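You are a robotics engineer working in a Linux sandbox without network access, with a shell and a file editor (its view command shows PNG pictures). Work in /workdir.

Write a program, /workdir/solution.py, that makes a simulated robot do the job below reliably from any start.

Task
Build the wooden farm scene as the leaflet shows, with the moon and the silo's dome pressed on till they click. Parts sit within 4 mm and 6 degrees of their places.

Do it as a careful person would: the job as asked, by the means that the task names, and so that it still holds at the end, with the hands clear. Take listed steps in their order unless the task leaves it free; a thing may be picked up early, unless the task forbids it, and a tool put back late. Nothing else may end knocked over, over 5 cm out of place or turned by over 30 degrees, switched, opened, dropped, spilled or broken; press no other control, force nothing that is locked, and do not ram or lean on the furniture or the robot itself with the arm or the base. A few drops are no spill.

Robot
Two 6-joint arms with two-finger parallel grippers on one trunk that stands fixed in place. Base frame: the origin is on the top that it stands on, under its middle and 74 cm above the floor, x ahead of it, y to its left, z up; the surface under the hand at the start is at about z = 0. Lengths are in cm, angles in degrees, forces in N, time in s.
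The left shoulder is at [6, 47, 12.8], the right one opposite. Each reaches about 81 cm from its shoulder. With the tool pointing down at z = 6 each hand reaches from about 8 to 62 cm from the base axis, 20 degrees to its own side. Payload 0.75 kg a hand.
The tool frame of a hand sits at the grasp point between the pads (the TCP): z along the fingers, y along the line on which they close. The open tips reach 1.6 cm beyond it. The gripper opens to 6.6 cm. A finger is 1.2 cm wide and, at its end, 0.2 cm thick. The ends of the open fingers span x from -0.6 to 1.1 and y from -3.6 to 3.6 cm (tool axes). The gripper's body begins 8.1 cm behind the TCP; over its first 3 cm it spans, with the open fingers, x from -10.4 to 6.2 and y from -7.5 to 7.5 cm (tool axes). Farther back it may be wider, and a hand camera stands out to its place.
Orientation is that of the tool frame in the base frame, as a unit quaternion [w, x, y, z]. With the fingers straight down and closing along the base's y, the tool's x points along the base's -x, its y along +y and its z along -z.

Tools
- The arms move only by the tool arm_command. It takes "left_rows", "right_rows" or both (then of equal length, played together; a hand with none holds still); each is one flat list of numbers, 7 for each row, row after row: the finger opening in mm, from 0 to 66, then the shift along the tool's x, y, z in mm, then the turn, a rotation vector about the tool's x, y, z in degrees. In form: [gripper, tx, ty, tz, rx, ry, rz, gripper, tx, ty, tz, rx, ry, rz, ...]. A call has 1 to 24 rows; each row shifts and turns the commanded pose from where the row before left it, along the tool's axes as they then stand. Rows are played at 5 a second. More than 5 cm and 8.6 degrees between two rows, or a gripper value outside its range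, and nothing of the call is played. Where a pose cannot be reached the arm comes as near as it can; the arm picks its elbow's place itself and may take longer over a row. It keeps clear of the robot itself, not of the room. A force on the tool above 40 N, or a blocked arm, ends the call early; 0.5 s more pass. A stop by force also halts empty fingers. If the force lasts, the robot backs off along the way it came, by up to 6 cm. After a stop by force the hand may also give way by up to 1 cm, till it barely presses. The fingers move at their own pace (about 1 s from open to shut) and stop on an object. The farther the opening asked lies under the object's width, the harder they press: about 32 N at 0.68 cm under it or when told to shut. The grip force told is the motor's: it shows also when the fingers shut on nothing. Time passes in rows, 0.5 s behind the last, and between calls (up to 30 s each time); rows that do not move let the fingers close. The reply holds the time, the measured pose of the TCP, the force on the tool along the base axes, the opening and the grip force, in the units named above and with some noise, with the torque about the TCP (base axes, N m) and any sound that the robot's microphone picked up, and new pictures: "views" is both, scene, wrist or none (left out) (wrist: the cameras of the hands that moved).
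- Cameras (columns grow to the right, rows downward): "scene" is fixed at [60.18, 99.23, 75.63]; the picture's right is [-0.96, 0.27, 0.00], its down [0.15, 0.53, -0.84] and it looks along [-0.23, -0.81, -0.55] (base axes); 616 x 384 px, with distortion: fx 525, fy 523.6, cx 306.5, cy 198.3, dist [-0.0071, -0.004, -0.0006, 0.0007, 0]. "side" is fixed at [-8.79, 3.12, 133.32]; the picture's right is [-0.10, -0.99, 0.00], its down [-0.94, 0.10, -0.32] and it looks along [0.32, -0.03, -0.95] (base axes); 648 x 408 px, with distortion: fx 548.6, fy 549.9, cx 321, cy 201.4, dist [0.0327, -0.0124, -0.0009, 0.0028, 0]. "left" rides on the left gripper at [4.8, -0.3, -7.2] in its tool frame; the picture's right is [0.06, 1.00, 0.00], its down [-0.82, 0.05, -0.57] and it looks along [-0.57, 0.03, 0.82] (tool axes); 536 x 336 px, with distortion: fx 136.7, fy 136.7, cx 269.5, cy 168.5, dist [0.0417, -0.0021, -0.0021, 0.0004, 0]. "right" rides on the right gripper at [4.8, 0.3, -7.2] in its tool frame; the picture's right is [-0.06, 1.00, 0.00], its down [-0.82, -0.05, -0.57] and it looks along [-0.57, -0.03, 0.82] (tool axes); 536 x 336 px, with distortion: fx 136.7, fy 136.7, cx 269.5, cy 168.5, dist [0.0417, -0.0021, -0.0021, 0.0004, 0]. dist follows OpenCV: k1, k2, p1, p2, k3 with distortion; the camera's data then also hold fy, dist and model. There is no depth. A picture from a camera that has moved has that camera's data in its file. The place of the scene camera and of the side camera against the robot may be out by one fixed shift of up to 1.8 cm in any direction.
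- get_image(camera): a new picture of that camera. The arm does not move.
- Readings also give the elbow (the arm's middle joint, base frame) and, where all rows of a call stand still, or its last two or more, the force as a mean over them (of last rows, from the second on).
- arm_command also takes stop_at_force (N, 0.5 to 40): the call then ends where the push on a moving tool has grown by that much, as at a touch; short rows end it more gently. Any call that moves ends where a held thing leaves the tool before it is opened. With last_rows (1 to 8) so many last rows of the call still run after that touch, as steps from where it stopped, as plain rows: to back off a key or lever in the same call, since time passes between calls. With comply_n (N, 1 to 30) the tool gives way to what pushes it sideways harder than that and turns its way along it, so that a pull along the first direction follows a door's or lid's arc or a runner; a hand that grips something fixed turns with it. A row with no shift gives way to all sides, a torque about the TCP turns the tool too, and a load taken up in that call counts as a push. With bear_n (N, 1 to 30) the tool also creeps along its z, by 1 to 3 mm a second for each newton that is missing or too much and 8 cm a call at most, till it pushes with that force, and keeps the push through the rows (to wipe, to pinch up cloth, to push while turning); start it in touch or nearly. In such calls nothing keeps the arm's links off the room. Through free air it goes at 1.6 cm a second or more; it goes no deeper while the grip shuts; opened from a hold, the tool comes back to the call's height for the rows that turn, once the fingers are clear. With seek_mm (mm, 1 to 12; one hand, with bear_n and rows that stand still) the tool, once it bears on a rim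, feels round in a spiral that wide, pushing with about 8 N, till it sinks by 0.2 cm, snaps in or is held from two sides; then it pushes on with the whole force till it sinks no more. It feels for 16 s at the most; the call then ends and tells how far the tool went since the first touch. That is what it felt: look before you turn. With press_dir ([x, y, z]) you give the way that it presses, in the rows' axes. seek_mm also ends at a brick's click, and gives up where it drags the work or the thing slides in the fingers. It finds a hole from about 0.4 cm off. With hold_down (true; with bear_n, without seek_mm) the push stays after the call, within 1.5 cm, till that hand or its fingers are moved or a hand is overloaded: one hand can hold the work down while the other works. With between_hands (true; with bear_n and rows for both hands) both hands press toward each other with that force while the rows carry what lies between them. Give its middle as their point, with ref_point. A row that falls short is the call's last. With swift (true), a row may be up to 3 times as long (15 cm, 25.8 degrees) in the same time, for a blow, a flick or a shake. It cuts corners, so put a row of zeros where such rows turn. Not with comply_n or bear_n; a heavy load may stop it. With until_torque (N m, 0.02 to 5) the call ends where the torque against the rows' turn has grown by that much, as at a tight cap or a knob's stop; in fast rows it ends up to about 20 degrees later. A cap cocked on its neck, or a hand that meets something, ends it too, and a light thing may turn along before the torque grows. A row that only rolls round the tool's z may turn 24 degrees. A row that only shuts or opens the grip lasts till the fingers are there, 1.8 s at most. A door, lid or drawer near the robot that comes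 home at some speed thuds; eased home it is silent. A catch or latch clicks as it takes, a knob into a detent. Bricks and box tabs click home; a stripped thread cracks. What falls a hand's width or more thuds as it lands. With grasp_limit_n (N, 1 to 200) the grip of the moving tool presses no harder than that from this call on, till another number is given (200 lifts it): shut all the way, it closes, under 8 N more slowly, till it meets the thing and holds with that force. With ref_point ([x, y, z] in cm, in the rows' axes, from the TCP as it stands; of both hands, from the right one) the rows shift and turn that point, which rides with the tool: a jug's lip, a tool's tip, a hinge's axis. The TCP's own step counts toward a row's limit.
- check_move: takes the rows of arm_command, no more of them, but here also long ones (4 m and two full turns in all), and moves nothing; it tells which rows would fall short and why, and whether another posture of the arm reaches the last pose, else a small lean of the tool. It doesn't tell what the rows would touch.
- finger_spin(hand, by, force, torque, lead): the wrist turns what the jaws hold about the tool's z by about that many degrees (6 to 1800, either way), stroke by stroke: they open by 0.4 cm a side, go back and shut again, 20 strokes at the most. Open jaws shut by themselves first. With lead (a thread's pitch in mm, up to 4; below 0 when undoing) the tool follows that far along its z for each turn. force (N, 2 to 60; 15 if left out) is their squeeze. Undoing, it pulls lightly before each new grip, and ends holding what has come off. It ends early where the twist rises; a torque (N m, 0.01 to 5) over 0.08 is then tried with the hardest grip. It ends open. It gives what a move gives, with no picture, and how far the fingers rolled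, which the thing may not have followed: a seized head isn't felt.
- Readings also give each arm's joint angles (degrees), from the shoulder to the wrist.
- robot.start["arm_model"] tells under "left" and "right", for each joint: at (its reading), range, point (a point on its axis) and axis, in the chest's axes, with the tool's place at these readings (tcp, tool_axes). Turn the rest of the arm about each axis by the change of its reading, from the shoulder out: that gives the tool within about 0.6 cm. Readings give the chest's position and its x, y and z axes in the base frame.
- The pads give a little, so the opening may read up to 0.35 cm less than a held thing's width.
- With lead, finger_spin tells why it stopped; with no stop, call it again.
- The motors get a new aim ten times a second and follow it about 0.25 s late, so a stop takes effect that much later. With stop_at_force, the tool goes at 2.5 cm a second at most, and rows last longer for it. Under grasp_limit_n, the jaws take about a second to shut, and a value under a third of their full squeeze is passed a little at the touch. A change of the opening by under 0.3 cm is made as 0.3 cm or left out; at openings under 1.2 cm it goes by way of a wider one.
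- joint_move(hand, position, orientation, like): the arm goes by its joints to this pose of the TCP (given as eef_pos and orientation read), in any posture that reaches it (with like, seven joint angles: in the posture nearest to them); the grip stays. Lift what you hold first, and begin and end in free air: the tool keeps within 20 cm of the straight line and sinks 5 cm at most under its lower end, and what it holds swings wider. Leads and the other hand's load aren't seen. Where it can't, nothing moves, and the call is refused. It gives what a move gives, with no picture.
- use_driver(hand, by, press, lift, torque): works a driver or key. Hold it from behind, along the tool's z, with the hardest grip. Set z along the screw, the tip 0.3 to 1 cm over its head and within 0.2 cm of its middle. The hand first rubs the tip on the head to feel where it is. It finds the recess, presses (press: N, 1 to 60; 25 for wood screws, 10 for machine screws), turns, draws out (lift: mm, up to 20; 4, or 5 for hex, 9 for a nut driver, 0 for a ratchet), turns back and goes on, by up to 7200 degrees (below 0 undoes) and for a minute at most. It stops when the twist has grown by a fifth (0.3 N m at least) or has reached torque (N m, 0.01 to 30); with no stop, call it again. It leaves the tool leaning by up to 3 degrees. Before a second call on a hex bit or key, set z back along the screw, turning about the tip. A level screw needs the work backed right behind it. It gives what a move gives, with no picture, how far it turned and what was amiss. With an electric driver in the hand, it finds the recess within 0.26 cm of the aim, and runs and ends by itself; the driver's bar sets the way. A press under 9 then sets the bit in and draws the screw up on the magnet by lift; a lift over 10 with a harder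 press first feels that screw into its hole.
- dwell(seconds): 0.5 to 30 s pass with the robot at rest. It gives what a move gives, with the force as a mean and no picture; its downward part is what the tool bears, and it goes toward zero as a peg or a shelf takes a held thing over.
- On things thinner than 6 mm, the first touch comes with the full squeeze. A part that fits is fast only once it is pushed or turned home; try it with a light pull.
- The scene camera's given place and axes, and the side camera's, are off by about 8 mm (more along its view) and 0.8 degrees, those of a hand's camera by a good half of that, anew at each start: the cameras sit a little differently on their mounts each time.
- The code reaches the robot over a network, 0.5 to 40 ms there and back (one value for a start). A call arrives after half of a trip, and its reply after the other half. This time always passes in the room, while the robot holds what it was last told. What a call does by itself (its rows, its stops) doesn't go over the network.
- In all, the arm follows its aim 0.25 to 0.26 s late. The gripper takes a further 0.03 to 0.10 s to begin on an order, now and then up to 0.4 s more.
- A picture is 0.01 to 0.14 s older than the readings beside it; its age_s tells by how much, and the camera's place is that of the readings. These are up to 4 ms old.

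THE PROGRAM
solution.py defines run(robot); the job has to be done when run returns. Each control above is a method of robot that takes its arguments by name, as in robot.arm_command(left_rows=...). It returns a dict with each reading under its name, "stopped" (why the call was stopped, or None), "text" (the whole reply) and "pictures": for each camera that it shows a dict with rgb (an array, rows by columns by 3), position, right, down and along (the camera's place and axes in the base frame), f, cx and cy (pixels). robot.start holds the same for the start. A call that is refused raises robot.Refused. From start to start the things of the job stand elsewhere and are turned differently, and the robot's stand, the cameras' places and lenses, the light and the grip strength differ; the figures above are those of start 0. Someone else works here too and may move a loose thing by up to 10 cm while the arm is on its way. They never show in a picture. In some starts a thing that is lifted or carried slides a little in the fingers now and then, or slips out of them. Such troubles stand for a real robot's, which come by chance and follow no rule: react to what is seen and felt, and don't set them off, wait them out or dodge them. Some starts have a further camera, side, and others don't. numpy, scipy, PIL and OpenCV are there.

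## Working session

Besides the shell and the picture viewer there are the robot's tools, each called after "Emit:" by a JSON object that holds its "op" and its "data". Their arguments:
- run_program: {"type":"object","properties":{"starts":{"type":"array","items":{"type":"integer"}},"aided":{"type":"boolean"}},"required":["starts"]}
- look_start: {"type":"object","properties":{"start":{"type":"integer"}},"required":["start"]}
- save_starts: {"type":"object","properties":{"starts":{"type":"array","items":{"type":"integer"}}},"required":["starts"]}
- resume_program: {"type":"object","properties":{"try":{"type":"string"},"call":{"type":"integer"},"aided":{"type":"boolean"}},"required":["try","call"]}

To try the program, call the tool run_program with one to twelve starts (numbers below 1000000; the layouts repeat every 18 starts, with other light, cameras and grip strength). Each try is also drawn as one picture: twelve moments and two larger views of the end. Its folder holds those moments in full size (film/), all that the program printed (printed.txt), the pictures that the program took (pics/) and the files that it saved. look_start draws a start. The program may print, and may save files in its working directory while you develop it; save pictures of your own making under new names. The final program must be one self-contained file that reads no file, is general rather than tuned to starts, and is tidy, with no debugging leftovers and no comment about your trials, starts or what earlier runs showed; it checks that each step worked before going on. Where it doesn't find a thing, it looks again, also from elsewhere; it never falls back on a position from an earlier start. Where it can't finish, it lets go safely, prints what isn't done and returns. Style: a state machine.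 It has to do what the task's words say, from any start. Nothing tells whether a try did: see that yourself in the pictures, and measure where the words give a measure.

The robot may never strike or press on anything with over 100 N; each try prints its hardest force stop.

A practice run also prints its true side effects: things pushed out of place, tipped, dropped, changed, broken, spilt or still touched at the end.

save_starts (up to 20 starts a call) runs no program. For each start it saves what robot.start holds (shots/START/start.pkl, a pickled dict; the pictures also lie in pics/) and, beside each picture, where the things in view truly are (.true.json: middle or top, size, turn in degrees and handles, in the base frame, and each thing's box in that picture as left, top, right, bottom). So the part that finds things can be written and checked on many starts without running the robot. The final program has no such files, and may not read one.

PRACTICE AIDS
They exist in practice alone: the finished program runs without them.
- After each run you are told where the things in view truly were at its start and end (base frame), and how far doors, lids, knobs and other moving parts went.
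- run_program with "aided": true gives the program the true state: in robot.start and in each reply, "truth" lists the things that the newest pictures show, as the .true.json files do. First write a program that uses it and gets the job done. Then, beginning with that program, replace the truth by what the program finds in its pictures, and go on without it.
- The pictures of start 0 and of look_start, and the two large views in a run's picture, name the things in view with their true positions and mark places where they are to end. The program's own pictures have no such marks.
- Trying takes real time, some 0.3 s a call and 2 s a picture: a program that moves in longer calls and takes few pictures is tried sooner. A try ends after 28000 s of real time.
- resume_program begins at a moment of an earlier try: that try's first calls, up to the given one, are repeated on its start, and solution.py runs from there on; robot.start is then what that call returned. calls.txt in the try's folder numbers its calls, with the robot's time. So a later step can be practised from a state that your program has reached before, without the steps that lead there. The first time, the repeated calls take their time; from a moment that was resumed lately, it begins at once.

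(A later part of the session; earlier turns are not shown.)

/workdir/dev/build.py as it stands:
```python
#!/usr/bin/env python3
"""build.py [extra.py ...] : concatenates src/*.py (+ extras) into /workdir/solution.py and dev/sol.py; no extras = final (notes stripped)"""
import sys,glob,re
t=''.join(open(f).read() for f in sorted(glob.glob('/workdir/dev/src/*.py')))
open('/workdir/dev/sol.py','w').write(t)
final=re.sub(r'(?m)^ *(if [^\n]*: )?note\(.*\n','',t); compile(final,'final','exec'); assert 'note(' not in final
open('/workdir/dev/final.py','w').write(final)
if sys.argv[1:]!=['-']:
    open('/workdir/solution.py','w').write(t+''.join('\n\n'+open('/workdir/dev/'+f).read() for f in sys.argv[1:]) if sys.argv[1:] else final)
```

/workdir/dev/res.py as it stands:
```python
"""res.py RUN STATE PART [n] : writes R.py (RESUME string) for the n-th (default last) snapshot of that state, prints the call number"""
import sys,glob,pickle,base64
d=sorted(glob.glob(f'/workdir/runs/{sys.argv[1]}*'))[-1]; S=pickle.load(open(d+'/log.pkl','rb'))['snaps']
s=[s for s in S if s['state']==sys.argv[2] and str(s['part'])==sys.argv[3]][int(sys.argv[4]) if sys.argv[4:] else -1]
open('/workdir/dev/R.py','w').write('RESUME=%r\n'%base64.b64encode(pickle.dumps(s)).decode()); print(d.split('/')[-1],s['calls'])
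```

Emit:
{"op": "run_program", "data": {"starts": [141,140,143,151,117,149]}}

```text
start 141: the program ran to its end; ended at 2188 s after 1574 calls; force stops 0; side effects: none; picture: runs/066_start141/film.png
truly, at the start (base frame, cm): farm plinth middle [38.2, 1.9, 2.5], turned 100.0 degrees; night sky panel middle [51.6, 30.0, 8.4], turned -90.0 degrees; wide hill middle [44.5, 30.0, 5.3], turned -90.0 degrees; dark green hill middle [38.0, 36.5, 3.7], turned -90.0 degrees; ploughed hill middle [38.0, 23.5, 3.4], turned -90.0 degrees; picket fence middle [31.5, 36.0, 2.6], turned -90.0 degrees; picket fence middle [31.5, 25.0, 2.6], turned -90.0 degrees; wooden cow middle [25.0, 30.4, 3.0], turned -90.0 degrees; tall fir middle [53.8, -4.1, 5.0], turned 135.0 degrees; short fir middle [37.5, -23.1, 4.0], turned -179.0 degrees; short fir middle [54.3, -21.4, 4.0], turned 60.0 degrees; autumn tree middle [54.5, -36.2, 3.3], turned -114.0 degrees; wooden barn middle [41.5, -17.0, 2.8], turned -90.0 degrees; barn roof middle [32.5, -35.3, 2.1], turned 68.0 degrees; wooden house middle [44.5, -27.2, 3.0], turned 42.0 degrees; house roof middle [13.2, -19.4, 1.5], turned -90.0 degrees
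truly, at the end (base frame, cm): farm plinth middle [34.0, 1.8, 2.5], turned -95.0 degrees; night sky panel middle [41.5, 1.2, 9.7], turned -94.0 degrees; wide hill middle [39.4, 1.4, 6.6], turned -95.0 degrees; dark green hill middle [37.7, 7.0, 5.0], turned -95.0 degrees; ploughed hill middle [36.8, -3.9, 4.7], turned -95.0 degrees; picket fence middle [27.1, 9.9, 3.9], turned 85.0 degrees; picket fence middle [25.9, -5.1, 3.9], turned -95.0 degrees; wooden cow middle [26.9, 2.7, 4.3], turned -94.0 degrees; tall fir middle [33.9, -8.2, 6.3], turned 87.0 degrees; short fir middle [30.3, 12.2, 5.3], turned 100.0 degrees; short fir middle [28.7, -7.8, 5.3], turned 60.0 degrees; autumn tree middle [30.4, 0.9, 4.5], turned -67.0 degrees; wooden barn middle [33.8, 8.1, 5.4], turned -95.0 degrees; barn roof middle [33.8, 8.1, 8.3], turned 85.0 degrees; wooden house middle [32.3, -3.2, 5.6], turned -96.0 degrees; house roof middle [32.3, -3.2, 8.7], turned -96.0 degrees

start 140: the program ran to its end; ended at 2020 s after 1540 calls; force stops 0; side effects: none; picture: runs/066_start140/film.png
truly, at the start (base frame, cm): farm plinth middle [38.2, 2.9, 2.5], turned -5.0 degrees; night sky panel middle [51.6, 30.0, 8.4], turned -90.0 degrees; wide hill middle [44.5, 30.0, 5.3], turned -90.0 degrees; dark green hill middle [38.0, 36.5, 3.7], turned -90.0 degrees; ploughed hill middle [38.0, 23.5, 3.4], turned -90.0 degrees; picket fence middle [31.5, 36.0, 2.6], turned -90.0 degrees; picket fence middle [31.5, 25.0, 2.6], turned -90.0 degrees; wooden cow middle [25.0, 30.4, 3.0], turned -90.0 degrees; tall fir middle [46.7, -16.3, 5.0], turned 118.0 degrees; short fir middle [51.4, -19.4, 4.0], turned -153.0 degrees; short fir middle [50.4, -31.8,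 4.0], turned -134.0 degrees; autumn tree middle [52.2, -36.7, 3.3], turned -136.0 degrees; wooden barn middle [41.1, -14.7, 2.8], turned -60.0 degrees; barn roof middle [32.9, -15.6, 2.1], turned -27.0 degrees; wooden house middle [37.5, -33.5, 3.0], turned 162.0 degrees; house roof middle [26.4, -25.9, 2.1], turned -110.0 degrees
truly, at the end (base frame, cm): farm plinth middle [33.8, 1.9, 2.5], turned -85.0 degrees; night sky panel middle [41.2, 2.5, 9.7], turned -85.0 degrees; wide hill middle [39.1, 2.3, 6.6], turned -85.0 degrees; dark green hill middle [36.6, 7.6, 5.0], turned -85.0 degrees; ploughed hill middle [37.5, -3.3, 4.7], turned -85.0 degrees; picket fence middle [25.6, 8.8, 3.9], turned -85.0 degrees; picket fence middle [26.9, -6.2, 3.9], turned 95.0 degrees; wooden cow middle [26.6, 1.6, 4.3], turned -85.0 degrees; tall fir middle [35.2, -8.0, 6.3], turned 114.0 degrees; short fir middle [30.0, -8.4, 5.3], turned -108.0 degrees; short fir middle [28.4, 11.5, 5.3], turned -37.0 degrees; autumn tree middle [30.3, 0.4, 4.5], turned -80.0 degrees; wooden barn middle [32.5, 8.0, 5.4], turned -85.0 degrees; barn roof middle [32.5, 8.0, 8.3], turned -84.0 degrees; wooden house middle [32.9, -3.4, 5.6], turned -85.0 degrees; house roof middle [32.8, -3.4, 8.7], turned -84.0 degrees

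start 143: the program ran to its end; ended at 2104 s after 1556 calls; force stops 0; side effects: none; picture: runs/066_start143/film.png
truly, at the start (base frame, cm): farm plinth middle [37.0, 1.8, 2.5], turned 14.0 degrees; night sky panel middle [51.6, 30.0, 8.4], turned -90.0 degrees; wide hill middle [44.5, 30.0, 5.3], turned -90.0 degrees; dark green hill middle [38.0, 36.5, 3.7], turned -90.0 degrees; ploughed hill middle [38.0, 23.5, 3.4], turned -90.0 degrees; picket fence middle [31.5, 36.0, 2.6], turned -90.0 degrees; picket fence middle [31.5, 25.0, 2.6], turned -90.0 degrees; wooden cow middle [25.0, 30.4, 3.0], turned -90.0 degrees; tall fir middle [45.8, -16.5, 5.0], turned 175.0 degrees; short fir middle [35.2, -26.3, 4.0], turned 37.0 degrees; short fir middle [50.5, -21.4, 4.0], turned 8.0 degrees; autumn tree middle [42.7, -31.4, 3.3], turned 4.0 degrees; wooden barn middle [41.5, -17.0, 2.8], turned -90.0 degrees; barn roof middle [33.0, -15.0, 2.1], turned 176.0 degrees; wooden house middle [54.0, -33.1, 3.0], turned -18.0 degrees; house roof middle [32.5, -32.0, 2.1], turned 83.0 degrees
truly, at the end (base frame, cm): farm plinth middle [33.3, 1.5, 2.5], turned -84.0 degrees; night sky panel middle [40.8, 2.2, 9.7], turned -84.0 degrees; wide hill middle [38.6, 2.0, 6.6], turned -84.0 degrees; dark green hill middle [36.0, 7.2, 5.0], turned -84.0 degrees; ploughed hill middle [37.1, -3.7, 4.7], turned -84.0 degrees; picket fence middle [25.0, 8.2, 3.9], turned -84.0 degrees; picket fence middle [26.5, -6.8, 3.9], turned -84.0 degrees; wooden cow middle [26.1, 1.1, 4.3], turned -84.0 degrees; tall fir middle [34.9, -8.4, 6.3], turned -173.0 degrees; short fir middle [27.7, 10.9, 5.3], turned 130.0 degrees; short fir middle [29.7, -9.0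, 5.3], turned 57.0 degrees; autumn tree middle [29.9, -0.1, 4.5], turned -128.0 degrees; wooden barn middle [31.9, 7.6, 5.4], turned -84.0 degrees; barn roof middle [31.9, 7.6, 8.3], turned 96.0 degrees; wooden house middle [32.5, -3.8, 5.6], turned -84.0 degrees; house roof middle [32.5, -3.8, 8.7], turned 96.0 degrees

start 151: the program ran to its end; ended at 2046 s after 1526 calls; force stops 0; side effects: none; picture: runs/066_start151/film.png
truly, at the start (base frame, cm): farm plinth middle [29.0, 2.7, 2.5], turned 1.0 degrees; night sky panel middle [46.6, 25.0, 8.4], turned -90.0 degrees; wide hill middle [39.5, 25.0, 5.3], turned -90.0 degrees; dark green hill middle [33.0, 31.5, 3.7], turned -90.0 degrees; ploughed hill middle [33.0, 18.5, 3.4], turned -90.0 degrees; picket fence middle [26.5, 31.0, 2.6], turned -90.0 degrees; picket fence middle [26.5, 20.0, 2.6], turned -90.0 degrees; wooden cow middle [20.0, 25.4, 3.0], turned -90.0 degrees; tall fir middle [49.4, -0.1, 5.0], turned 60.0 degrees; short fir middle [40.7, -32.8, 4.0], turned -81.0 degrees; short fir middle [49.5, -28.4, 4.0], turned 49.0 degrees; autumn tree middle [46.0, -38.8, 3.3], turned -19.0 degrees; wooden barn middle [47.8, -7.2, 2.8], turned 16.0 degrees; barn roof middle [9.6, -27.7, 1.5], turned 99.0 degrees; wooden house middle [32.5, -41.4, 3.0], turned -146.0 degrees; house roof middle [24.9, -28.0, 2.1], turned 2.0 degrees
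truly, at the end (base frame, cm): farm plinth middle [31.8, -2.7, 2.5], turned -88.0 degrees; night sky panel middle [39.3, -2.4, 9.7], turned -88.0 degrees; wide hill middle [37.1, -2.5, 6.6], turned -87.0 degrees; dark green hill middle [34.8, 2.9, 5.0], turned -87.0 degrees; ploughed hill middle [35.3, -8.0, 4.7], turned -88.0 degrees; picket fence middle [24.0, 4.5, 3.9], turned -88.0 degrees; picket fence middle [24.6, -10.5, 3.9], turned -88.0 degrees; wooden cow middle [24.7, -2.7, 4.3], turned -88.0 degrees; tall fir middle [32.9, -12.6, 6.3], turned 8.0 degrees; short fir middle [26.8, 7.1, 5.3], turned 100.0 degrees; short fir middle [27.7, -12.9, 5.3], turned 55.0 degrees; autumn tree middle [28.3, -4.0, 4.5], turned 25.0 degrees; wooden barn middle [30.8, 3.5, 5.4], turned -87.0 degrees; barn roof middle [30.8, 3.5, 8.3], turned -88.0 degrees; wooden house middle [30.7, -7.9, 5.6], turned -88.0 degrees; house roof middle [30.7, -7.9, 8.7], turned 93.0 degrees

start 117: the program ran to its end; ended at 1953 s after 1511 calls; force stops 0; side effects: none; picture: runs/066_start117/film.png
truly, at the start (base frame, cm): farm plinth middle [40.9, -3.5, 2.5], turned -175.0 degrees; night sky panel middle [51.6, 25.0, 8.4], turned -90.0 degrees; wide hill middle [44.5, 25.0, 5.3], turned -90.0 degrees; dark green hill middle [38.0, 31.5, 3.7], turned -90.0 degrees; ploughed hill middle [38.0, 18.5, 3.4], turned -90.0 degrees; picket fence middle [31.5, 31.0, 2.6], turned -90.0 degrees; picket fence middle [31.5, 20.0, 2.6], turned -90.0 degrees; wooden cow middle [25.0, 25.4, 3.0], turned -90.0 degrees; tall fir middle [47.9, -19.8, 5.0], turned 77.0 degrees; short fir middle [51.3, -40.9, 4.0], turned -124.0 degrees; short fir middle [53.5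, -30.8, 4.0], turned 140.0 degrees; autumn tree middle [40.5, -39.0, 3.3], turned 57.0 degrees; wooden barn middle [41.5, -22.0, 2.8], turned -90.0 degrees; barn roof middle [33.0, -22.0, 2.1], turned -90.0 degrees; wooden house middle [34.8, -27.9, 3.0], turned 4.0 degrees; house roof middle [19.7, -27.9, 1.8], turned 82.0 degrees
truly, at the end (base frame, cm): farm plinth middle [34.0, -1.2, 2.5], turned -93.0 degrees; night sky panel middle [41.4, -1.7, 9.7], turned -93.0 degrees; wide hill middle [39.2, -1.5, 6.6], turned -93.0 degrees; dark green hill middle [37.5, 4.0, 5.0], turned -94.0 degrees; ploughed hill middle [36.8, -6.9, 4.7], turned -94.0 degrees; picket fence middle [26.8, 6.7, 3.9], turned 87.0 degrees; picket fence middle [25.9, -8.3, 3.9], turned -93.0 degrees; wooden cow middle [26.8, -0.5, 4.3], turned -93.0 degrees; tall fir middle [33.9, -11.2, 6.3], turned 41.0 degrees; short fir middle [28.8, -10.9, 5.3], turned -85.0 degrees; short fir middle [29.9, 9.0, 5.3], turned 96.0 degrees; autumn tree middle [30.3, -2.2, 4.5], turned -49.0 degrees; wooden barn middle [33.6, 5.0, 5.4], turned -93.0 degrees; barn roof middle [33.6, 5.0, 8.3], turned -94.0 degrees; wooden house middle [32.3, -6.3, 5.6], turned -94.0 degrees; house roof middle [32.3, -6.3, 8.7], turned 86.0 degrees

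start 149: the program ran to its end; ended at 1958 s after 1435 calls; force stops 0; side effects: none; picture: runs/066_start149/film.png
truly, at the start (base frame, cm): farm plinth middle [34.7, 1.5, 2.5], turned -89.0 degrees; night sky panel middle [51.0, 28.8, 8.4], turned -89.0 degrees; wide hill middle [43.8, 28.7, 5.3], turned -89.0 degrees; dark green hill middle [37.2, 35.1, 3.7], turned -89.0 degrees; ploughed hill middle [37.4, 22.1, 3.4], turned -89.0 degrees; picket fence middle [30.7, 34.5, 2.6], turned -89.0 degrees; picket fence middle [30.9, 23.5, 2.6], turned -89.0 degrees; wooden cow middle [24.3, 28.7, 3.0], turned -89.0 degrees; tall fir middle [42.7, -17.1, 5.0], turned -56.0 degrees; short fir middle [41.4, -36.0, 4.0], turned 4.0 degrees; short fir middle [56.9, -39.2, 1.2], turned 144.0 degrees; autumn tree middle [48.1, -34.1, 3.3], turned -17.0 degrees; wooden barn middle [51.2, -12.3, 2.8], turned 100.0 degrees; barn roof middle [26.7, -23.2, 2.1], turned -170.0 degrees; wooden house middle [38.7, -24.9, 3.0], turned -18.0 degrees; house roof middle [32.3, -37.4, 2.1], turned -163.0 degrees
truly, at the end (base frame, cm): farm plinth middle [34.7, 1.6, 2.5], turned -89.0 degrees; night sky panel middle [42.1, 1.6, 9.7], turned -89.0 degrees; wide hill middle [40.0, 1.6, 6.6], turned -89.0 degrees; dark green hill middle [37.8, 7.1, 5.0], turned -89.0 degrees; ploughed hill middle [37.9, -3.9, 4.7], turned -90.0 degrees; picket fence middle [27.0, 9.0, 3.9], turned 91.0 degrees; picket fence middle [27.1, -6.0, 3.9], turned -90.0 degrees; wooden cow middle [27.5, 1.8, 4.3], turned -89.0 degrees; tall fir middle [35.4, -8.4, 6.3], turned -21.0 degrees; short fir middle [29.9, 11.5, 5.3], turned 63.0 degrees; short fir middle [30.2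, -8.5, 5.3], turned 61.0 degrees; autumn tree middle [31.1, 0.3, 4.5], turned -144.0 degrees; wooden barn middle [33.8, 7.8, 5.4], turned -89.0 degrees; barn roof middle [33.8, 7.8, 8.3], turned -91.0 degrees; wooden house middle [33.3, -3.6, 5.6], turned -89.0 degrees; house roof middle [33.4, -3.6, 8.7], turned -89.0 degrees
```

```bash
cd /workdir/dev; ./b 066; grep -h "SETBACK\|STOPPED\|SKIP" ../runs/066*/notes.txt | cut -c1-200
```

```text
066_start117 <91 NB tow right 28 28 0> <129 NB tow right 14 14 0> sky:l1 moo:r5 wh:l1 ph:lr1 gh:l3 hou:r1 sil:r1 bar:r2 hrf:r1 dom:r1 <917 NB snap -1.80 14.50> dom:r0(0.84 0.27 1.97) brf:r1 tfr:r1 lfr:r2 rfr:r1 at:r1 cow:l1 <1373 NB hard route right> lfe:l2 <1420 NB parked other> rfe:l1 calls 1509
066_start140 bar:aside <141 NB tow left 28 28 0> sky:l1 moo:r1 wh:l1 ph:lr1 gh:l1 hou:r1 sil:r2 bar:r1 hrf:r1 dom:r2(0.83 0.05 3.86) <875 NB snap -1.80 14.10> dom:r0(0.85 0.38 0.33) brf:r1 tfr:r1 lfr:r1 rfr:r1 at:r2 cow:l1 lfe:l1 rfe:l8 calls 1538
066_start141 <201 NB tow right 45 45 0> sky:l7 moo:r1 wh:l1 ph:lr1 gh:l1(0.86 0.22 0.84) hou:r1 sil:r1 bar:r1 hrf:r1 dom:r1(0.89 0.07 4.78) <986 NB snap -3.00 22.70> dom:r0(0.73 0.31 2.47) brf:r1 tfr:r1 lfr:r2 rfr:r1 at:r3 cow:l1 lfe:l1 rfe:l1 calls 1572
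066_start143 bar:aside <227 NB tow left 32 32 0> sky:l2 moo:r1 wh:l1 ph:lr1 gh:l2 hou:r1 sil:r1 <795 PICK barn the barn is not where it was> <801 LOCATE barn the barn is not where it was> bar:r1 hrf:r1 dom:r2 <996 NB snap -1.40 14.00> dom:r0(0.78 0.15 3.64) brf:r1 tfr:r1 lfr:r1 rfr:r1 at:r1 cow:l1 lfe:l1 rfe:l2 calls 1554
066_start149 bar:aside sky:l1 moo:r1(0.81 0.04 3.45) wh:l1 ph:lr1 gh:l1 hou:r1 sil:r1 bar:l1 hrf:r1 dom:r1 <824 NB snap -1.40 21.70> dom:r0(0.79 0.24 1.13) brf:r1 tfr:r1 lfr:r2 rfr:aside rfr:r1 at:r1 cow:l1 lfe:l1 rfe:l1 calls 1433
066_start151 bar:aside <174 NB tow left 30 30 0> <174 TURN None the plinth has moved> <183 NB tow left 30 30 0> sky:l2 <293 NB parked other> moo:aside moo:r1 wh:l1 ph:lr1 gh:l1 hou:r1 sil:r1 bar:r1 hrf:r1 dom:r1(0.87 0.01 5.68) <949 NB snap -1.00 10.50> dom:r0(0.80 0.23 2.63) brf:r2 tfr:r1 lfr:r1 rfr:r1 at:r1(0.82 0.09 3.02) cow:l1 lfe:l1 rfe:l2 calls 1524
SETBACK PICK barn the barn is not where it was 
SETBACK LOCATE barn the barn is not where it was 
SETBACK TURN None the plinth has moved 
```

```bash
cd /workdir/dev; python3 res.py 059_start141 PLAN silo 0; cat r3.py; cat r0.py; sed -n 1,200p H.py | grep -n "SKIP" -B12 -A8
```

```text
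059_start141 942
def run(robot):
    j=make(robot,globals().get('RESUME')); p=j.part
    drive(j,lambda j:p.seated)
def run(robot):
    drive(make(robot,globals().get('RESUME')))
53-        try: follow(arm,path,blind,*a,**k)
54-        finally:
55-            p=arm.load; MOVES.append(('move',CALLS[0],j.state.name,arm.hand,blind,arm.lag,arm.q-arm.meant,arm.force,arm.width,gap(inv(p.goal)@p.pose,np.eye(4))/DEGS if p is not None and hasattr(p,'seat') else None,arm.aim,arm.motors,arm.drag,arm.q,p is not None))
56-    rig.view,rig.follow=v,f
57-    return j
58-def drive(j,until=lambda j:False,then=None):
59-    snaps=[]; st={k:v for k,v in j.rig.robot.start.items() if k not in('truth','arm_model','text')}; st['pictures']={h:{k:v for k,v in st['pictures'][h].items() if k!='rgb'} for h in HANDS}
60-    try:
61-        while True:
62-            snaps.append({**snapshot(j),'start':st})
63-            if j.state is State.DONE or until(j): break
64-            if j.state is State.GIVE_UP and j.part and not any(a.load for a in j.arms) and j.part.name!='sky':
65:                note('SKIP',j.part.name)
66-                for p in j.parts.values():
67-                    if p is j.part or p.carrier is j.part: p.seated=True; p.pose=shift(z=-50) if p.pose is None else p.pose; p.carrier=Body(None,p.carrier.pose if p.carrier.pose is not None else np.eye(4)); p.carrier.carrier=p; p.clicked=True
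68-                j.state=State.CHOOSE
69-            if j.state in(State.CARRY,State.HAND_OVER) and j.part.name in globals().get('DROP',()):
70-                DROP.remove(j.part.name); a=j.take.arm; rs=np.random.default_rng(CALLS[0]); note('NB DROP',j.part.name)
71-                j.rig.steer(a,shift(-rs.random(),-4*rs.random()*np.sign(a.tool[1,3]),1)@a.tool); j.rig.grip(a,a.width+2); j.rig.steer(a,shift(z=3)@a.tool@shift(z=-3)); j.rig.grip(a,0); j.setbacks[j.part]+=1; j.state=State.RECOVER
72-            if j.state is State.CARRY and j.part.name in globals().get('FLIP',()):
73-                FLIP.remove(j.part.name); flip(j)
```

```bash
cd /workdir/dev; python3 build.py H.py R.py r3.py; cd ..; python3 -c "import solution"; echo ok
```

```text
ok
```

Emit:
{"op": "resume_program", "data": {"try": "059_start141", "call": 942}}

```text
start 141: the program ran to its end; ended at 1451 s after 114 calls; force stops 3, the hardest at 40 N; side effects: none; picture: runs/067_start141/film.png
truly, at the start (base frame, cm): farm plinth middle [38.2, 1.9, 2.5], turned 100.0 degrees; night sky panel middle [51.6, 30.0, 8.4], turned -90.0 degrees; wide hill middle [44.5, 30.0, 5.3], turned -90.0 degrees; dark green hill middle [38.0, 36.5, 3.7], turned -90.0 degrees; ploughed hill middle [38.0, 23.5, 3.4], turned -90.0 degrees; picket fence middle [31.5, 36.0, 2.6], turned -90.0 degrees; picket fence middle [31.5, 25.0, 2.6], turned -90.0 degrees; wooden cow middle [25.0, 30.4, 3.0], turned -90.0 degrees; tall fir middle [53.8, -4.1, 5.0], turned 135.0 degrees; short fir middle [37.5, -23.1, 4.0], turned -179.0 degrees; short fir middle [54.3, -21.4, 4.0], turned 60.0 degrees; autumn tree middle [54.5, -36.2, 3.3], turned -114.0 degrees; wooden barn middle [41.5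, -17.0, 2.8], turned -90.0 degrees; barn roof middle [32.5, -35.3, 2.1], turned 68.0 degrees; wooden house middle [44.5, -27.2, 3.0], turned 42.0 degrees; house roof middle [13.2, -19.4, 1.5], turned -90.0 degrees
truly, at the end (base frame, cm): farm plinth middle [32.9, 2.4, 2.5], turned -95.0 degrees; night sky panel middle [40.3, 1.7, 9.7], turned -95.0 degrees; wide hill middle [38.2, 2.0, 6.6], turned -95.0 degrees; dark green hill middle [36.6, 7.6, 5.0], turned -95.0 degrees; ploughed hill middle [35.6, -3.3, 4.7], turned -95.0 degrees; picket fence middle [32.7, 34.5, 2.6], turned -85.0 degrees; picket fence middle [33.6, 23.5, 2.6], turned -85.0 degrees; wooden cow middle [26.7, 28.3, 3.0], turned -85.0 degrees; tall fir middle [53.4, -4.1, 1.6], turned 89.0 degrees; short fir middle [40.4, -23.3, 1.8], turned -62.0 degrees; short fir middle [56.2, -20.1, 1.8], turned 101.0 degrees; autumn tree middle [59.6, -35.6, 1.7], turned -92.0 degrees; wooden barn middle [27.1, -18.4, 2.8], turned -134.0 degrees; barn roof middle [39.5, -36.4, 2.1], turned 73.0 degrees; wooden house middle [31.1, -2.6, 5.6], turned -95.0 degrees; house roof middle [13.2, -19.4, 1.5], turned -90.0 degrees
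```

```bash
cd /workdir/dev; ./n 067 | grep "^==\|SETBACK\|SKIP\|plan\|CHECK" | cut -c1-140; grep -c "" ../runs/067_start141/calls.txt; grep -i "stop" ../runs/067_start141/calls.txt | cut -c1-160 | head
```

```text
== PLAN silo call 942 cpu 1
SETBACK PLAN silo no hand can bring the silo to its place 
== RECOVER silo call 942 cpu 3
== LOCATE silo call 944 cpu 4
== PLAN silo call 950 cpu 5
== LOCATE barn call 950 cpu 7
SETBACK LOCATE barn the barn is not where it was 
== RECOVER barn call 956 cpu 15
== LOCATE barn call 958 cpu 16
== PLAN barn call 964 cpu 16
plan right right True 4.81 (0, 0, 2.3)
== PICK barn call 964 cpu 17
== SET_DOWN barn call 980 cpu 17
== CHOOSE barn call 998 cpu 18
== LOCATE silo call 998 cpu 18
== PLAN silo call 1004 cpu 18
plan right right False 4.31 (0, 0, 4.6)
== PICK silo call 1004 cpu 19
== CARRY silo call 1022 cpu 19
== INSERT silo call 1026 cpu 19
== RELEASE silo call 1046 cpu 22
== CHECK silo call 1054 cpu 22
CHECK 0.77 [-0.01 0.05 -0. ] 0.04 0.34
1056
```

```bash
cd /workdir/dev; python3 build.py; cp ../solution.py final_068.py; rm -rf src_068; cp -r src src_068; cd ..; wc solution.py; awk 'length>140' solution.py; python3 -c "import solution"; python3 -m pyflakes solution.py 2>&1 | head; grep -n "note(\|traceback\|open(\|pickle\|truth\|print(" solution.py; sed -n 1,240p solution.py
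```

```text
  2444  15859 126672 solution.py
python3.13: No module named pyflakes
664:    def into_the_open(q):
683:    nodes += [q for end in (arm.q, goal) * effort for q in into_the_open(end)]
2418:        print(f"Stopped because {self.trouble}. Not done: {', '.join(part.name for part in self.due) or 'the last look'}.")
"""Builds the wooden farm scene. Lengths are in cm; poses are 4 x 4 matrices."""
import contextlib
import functools
import itertools
from collections import Counter, namedtuple
from enum import Enum

import cv2
import numpy as np
from scipy.optimize import least_squares
from scipy.sparse.csgraph import dijkstra
from scipy.spatial import ConvexHull

HANDS = ("left", "right")
OTHER = {"left": "right", "right": "left"}
EX, EY, EZ = np.eye(3)
DEG = np.pi / 180


# ---------------------------------------------------------------- poses

def rot(vector):
    return cv2.Rodrigues(np.array(vector, float))[0]


def rotvec(R):
    v = np.array([R[2, 1] - R[1, 2], R[0, 2] - R[2, 0], R[1, 0] - R[0, 1]]) / 2
    sin, cos = norm(v), (R[0, 0] + R[1, 1] + R[2, 2] - 1) / 2
    if sin > 1e-6:
        return v * np.arctan2(sin, cos) / sin
    return v if cos > 0 else cv2.Rodrigues(np.array(R[:3, :3]))[0].ravel()


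def pose(R=None, p=(0, 0, 0)):
    T = np.eye(4)
    if R is not None:
        T[:3, :3] = R[:3, :3]
    T[:3, 3] = p
    return T


def shift(x=0, y=0, z=0):
    return pose(p=(x, y, z))


def turn(axis, degrees):
    return pose(rot(np.asarray(axis) * degrees * DEG))


def inv(T):
    return pose(T[:3, :3].T, -T[:3, :3].T @ T[:3, 3])


def apply(T, points):
    return np.asarray(points) @ T[:3, :3].T + T[:3, 3]


def nudge(T, d):
    """T shifted by d[:3] and turned about its own origin by d[3:], in the outer axes."""
    return pose(rot(d[3:]) @ T[:3, :3], T[:3, 3] + d[:3])


def gap(A, B):
    """The d for which nudge(B, d) is A."""
    return np.concatenate([A[:3, 3] - B[:3, 3], rotvec(A[:3, :3] @ B[:3, :3].T)])


def norm(v):
    v = np.asarray(v, float)
    return np.sqrt((v * v).sum(-1))


def unit(v):
    return np.asarray(v) / (norm(v)[..., None] + 1e-12)


def yaw_of(T):
    return np.arctan2(T[1, 0] - T[0, 1], T[0, 0] + T[1, 1]) / DEG


def tilt_of(T):
    return np.arccos(np.clip(T[2, 2], -1, 1)) / DEG


def level(T, height):
    return shift(*T[:2, 3], height) @ turn(EZ, yaw_of(T))


def wrap(degrees, period=360):
    return (degrees + period / 2) % period - period / 2


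def quat_pose(q, p):
    w, x, y, z = unit(q)
    return pose(np.array([[1 - 2 * (y * y + z * z), 2 * (x * y - w * z), 2 * (x * z + w * y)],
                          [2 * (x * y + w * z), 1 - 2 * (x * x + z * z), 2 * (y * z - w * x)],
                          [2 * (x * z - w * y), 2 * (y * z + w * x), 1 - 2 * (x * x + y * y)]]), p)


# ---------------------------------------------------------------- shapes

class Solid:
    """A convex body, used to find what is hidden and what would collide."""

    def __init__(self, corners):
        hull = ConvexHull(corners)
        planes = np.unique(hull.equations.round(5), axis=0)
        self.corners = np.asarray(corners, float)[hull.vertices]
        self.normals, self.offsets = planes[:, :3], planes[:, 3]
        self.low, self.high = self.corners.min(0), self.corners.max(0)
        self.centre = (self.low + self.high) / 2
        self.radius = norm(self.corners - self.centre).max()
        skin, pitch = [self.corners], np.clip(self.radius / 12, 0.35, 1.5)
        for face, k in itertools.product(range(len(hull.simplices)), range(3)):
            if face < hull.neighbors[face, k] and hull.equations[face, :3] @ hull.equations[hull.neighbors[face, k], :3] < 0.999:
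                a, b = hull.points[np.delete(hull.simplices[face], k)]
                skin.append(np.linspace(a, b, int(norm(b - a) / pitch) + 2))
        skin = np.vstack(skin)
        self.skin = skin[np.unique((skin / (0.8 * pitch)).round(), axis=0, return_index=True)[1]]

    def distance(self, points):
        beyond = norm(np.maximum(np.maximum(self.low - points, points - self.high), 0))
        facing = (points @ self.normals.T + self.offsets).max(1)
        return np.where(beyond > 0, np.maximum(beyond, facing), facing)

    def nearest(self, points, enough):
        """The least distance of these points, where it is under enough."""
        beyond = norm(np.maximum(np.maximum(self.low - points, points - self.high), 0))
        points = points[beyond <= max(enough, 0)]
        return self.distance(points).min() if len(points) else enough

    def entry(self, eye, rays, grow=0.0):
        """The share of each ray after which it enters the body; inf where it misses."""
        first = np.full(len(rays), np.inf)
        to = self.centre - eye
        near = np.flatnonzero(to @ to - (rays @ to) ** 2 / (rays * rays).sum(1) < (self.radius + 2 * grow + 0.1) ** 2)
        if len(near):
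            rate = rays[near] @ self.normals.T + 1e-12
            t = (grow - self.normals @ eye - self.offsets) / rate
            enter = np.where(rate < 0, t, 0).max(1).clip(0)
            leave = np.where(rate > 0, t, np.inf).min(1)
            first[near] = np.where(enter < leave, enter, np.inf)
        return first


class Shape:
    """A rigid thing: convex solids, and the edges that a camera can see on it."""

    def __init__(self):
        self.solids, self.edges, self.faces, self.paints = [], [], [], set()

    def loft(self, rings, colour, frame=np.eye(4), top=None):
        """Adds a body through rings of points, anticlockwise about the way in which they are stacked."""
        rings = apply(frame, np.asarray(rings, float))
        levels, n = rings.shape[:2]
        points = rings.reshape(-1, 3)
        faces = [list(range(n))[::-1], list(range((levels - 1) * n, levels * n))]
        faces += [[k * n + i, k * n + (i + 1) % n, (k + 1) * n + (i + 1) % n, (k + 1) * n + i]
                  for k in range(levels - 1) for i in range(n)]
        sides = {}
        for number, face in enumerate(faces):
            corners = points[face]
            normal = unit(np.cross(corners, np.roll(corners, -1, 0)).sum(0))
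            paint = top if number == 1 and top else colour
            self.faces.append((corners, normal, paint, len(self.solids)))
            for a, b in zip(face, face[1:] + face[:1]):
                sides[a, b] = normal, paint
        self.edges += [(points[a], points[b], *sides[a, b], *sides[b, a], len(self.solids)) for a, b in sides if a < b]
        self.solids.append(Solid(points))
        return self

    def box(self, width, depth, foot, head, colour, at=(0, 0), top=None):
        return self.loft([[(*p, z) for p in rectangle(*at, width, depth)] for z in (foot, head)], colour, top=top)

    def slab(self, outline, depth, colour):
        """Adds a board whose front shows this anticlockwise outline in x and z."""
        return self.loft([[(x, y, z) for x, z in outline] for y in (depth / 2, -depth / 2)], colour)

    def lathe(self, profile, colour, frame=np.eye(4), sides=24):
        return self.loft([[(*p, z) for p in circle(0, 0, r, sides)] for r, z in profile], colour, frame)

    def paint(self, outline, frame, colour, ground, solid=0):
        """Adds a flat patch of colour, with an anticlockwise outline in the x and y of frame."""
        points = apply(frame, [(*p, 0) for p in outline])
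        self.paints.add(colour)
        self.edges += [(a, b, frame[:3, 2], colour, frame[:3, 2], ground, solid)
                       for a, b in zip(points, np.roll(points, -1, 0))]
        return self

    def join(self, other, frame):
        R = frame[:3, :3]
        self.edges += [(*apply(frame, [a, b]), R @ n1, c1, R @ n2, c2, owner + len(self.solids))
                       for a, b, n1, c1, n2, c2, owner in other.edges]
        self.solids += [Solid(apply(frame, solid.corners)) for solid in other.solids]
        return self

    def done(self, pitch=0.15):
        """Spreads sample points along the edges, leaving out the seams between solids."""
        a, b, n1, c1, n2, c2, owner = (np.array(column) for column in zip(*self.edges))
        count = np.maximum(1, (norm(b - a) / pitch).astype(int))
        edge = np.repeat(np.arange(len(a)), count)
        share = np.concatenate([(np.arange(n) + 0.5) / n for n in count])
        points, along = a[edge] + (b - a)[edge] * share[:, None], unit(b - a)[edge]
        inward = np.stack([np.cross(n1[edge], along), np.cross(along, n2[edge])], 1)
        normals = np.stack([n1, n2], 1)[edge]
        keep = np.ones(len(points), bool)
        for (number, solid), side in itertools.product(enumerate(self.solids), (0, 1)):
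            onward = points - 0.02 * inward[:, side] - 0.02 * normals[:, side]
            keep &= (owner[edge] == number) | (solid.distance(onward) > 0)
        self.points, self.along, self.inward, self.normals = points[keep], along[keep], inward[keep], normals[keep]
        edge = edge[keep]
        self.length, self.owner, self.colours = (norm(b - a) / count)[edge], owner[edge], np.stack([c1, c2], 1)[edge]
        self.marked = (((n1 * n2).sum(1) < 0.8) | (c1 != c2))[edge]
        self.corners = np.vstack([solid.corners for solid in self.solids])
        self.centre = (self.corners.min(0) + self.corners.max(0)) / 2
        self.radius = norm(self.corners - self.centre).max()
        return self


def rectangle(x, y, width, depth):
    return [(x + i * width / 2, y + j * depth / 2) for i, j in ((-1, -1), (1, -1), (1, 1), (-1, 1))]


def circle(x, y, radius, sides=24):
    radius *= 1 + (np.pi / sides) ** 2 / 4
    return [(x + radius * np.cos(a), y + radius * np.sin(a)) for a in np.arange(sides) * 2 * np.pi / sides]


class Body:
    play = 0.1, 0.1, 0.1, 0.5, 0.5, 3

    def __init__(self, shape, place=None):
        self.shape, self.pose = shape, place

    @property
    def centre(self):
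        return apply(self.pose, self.shape.centre)


# ---------------------------------------------------------------- the kit
```

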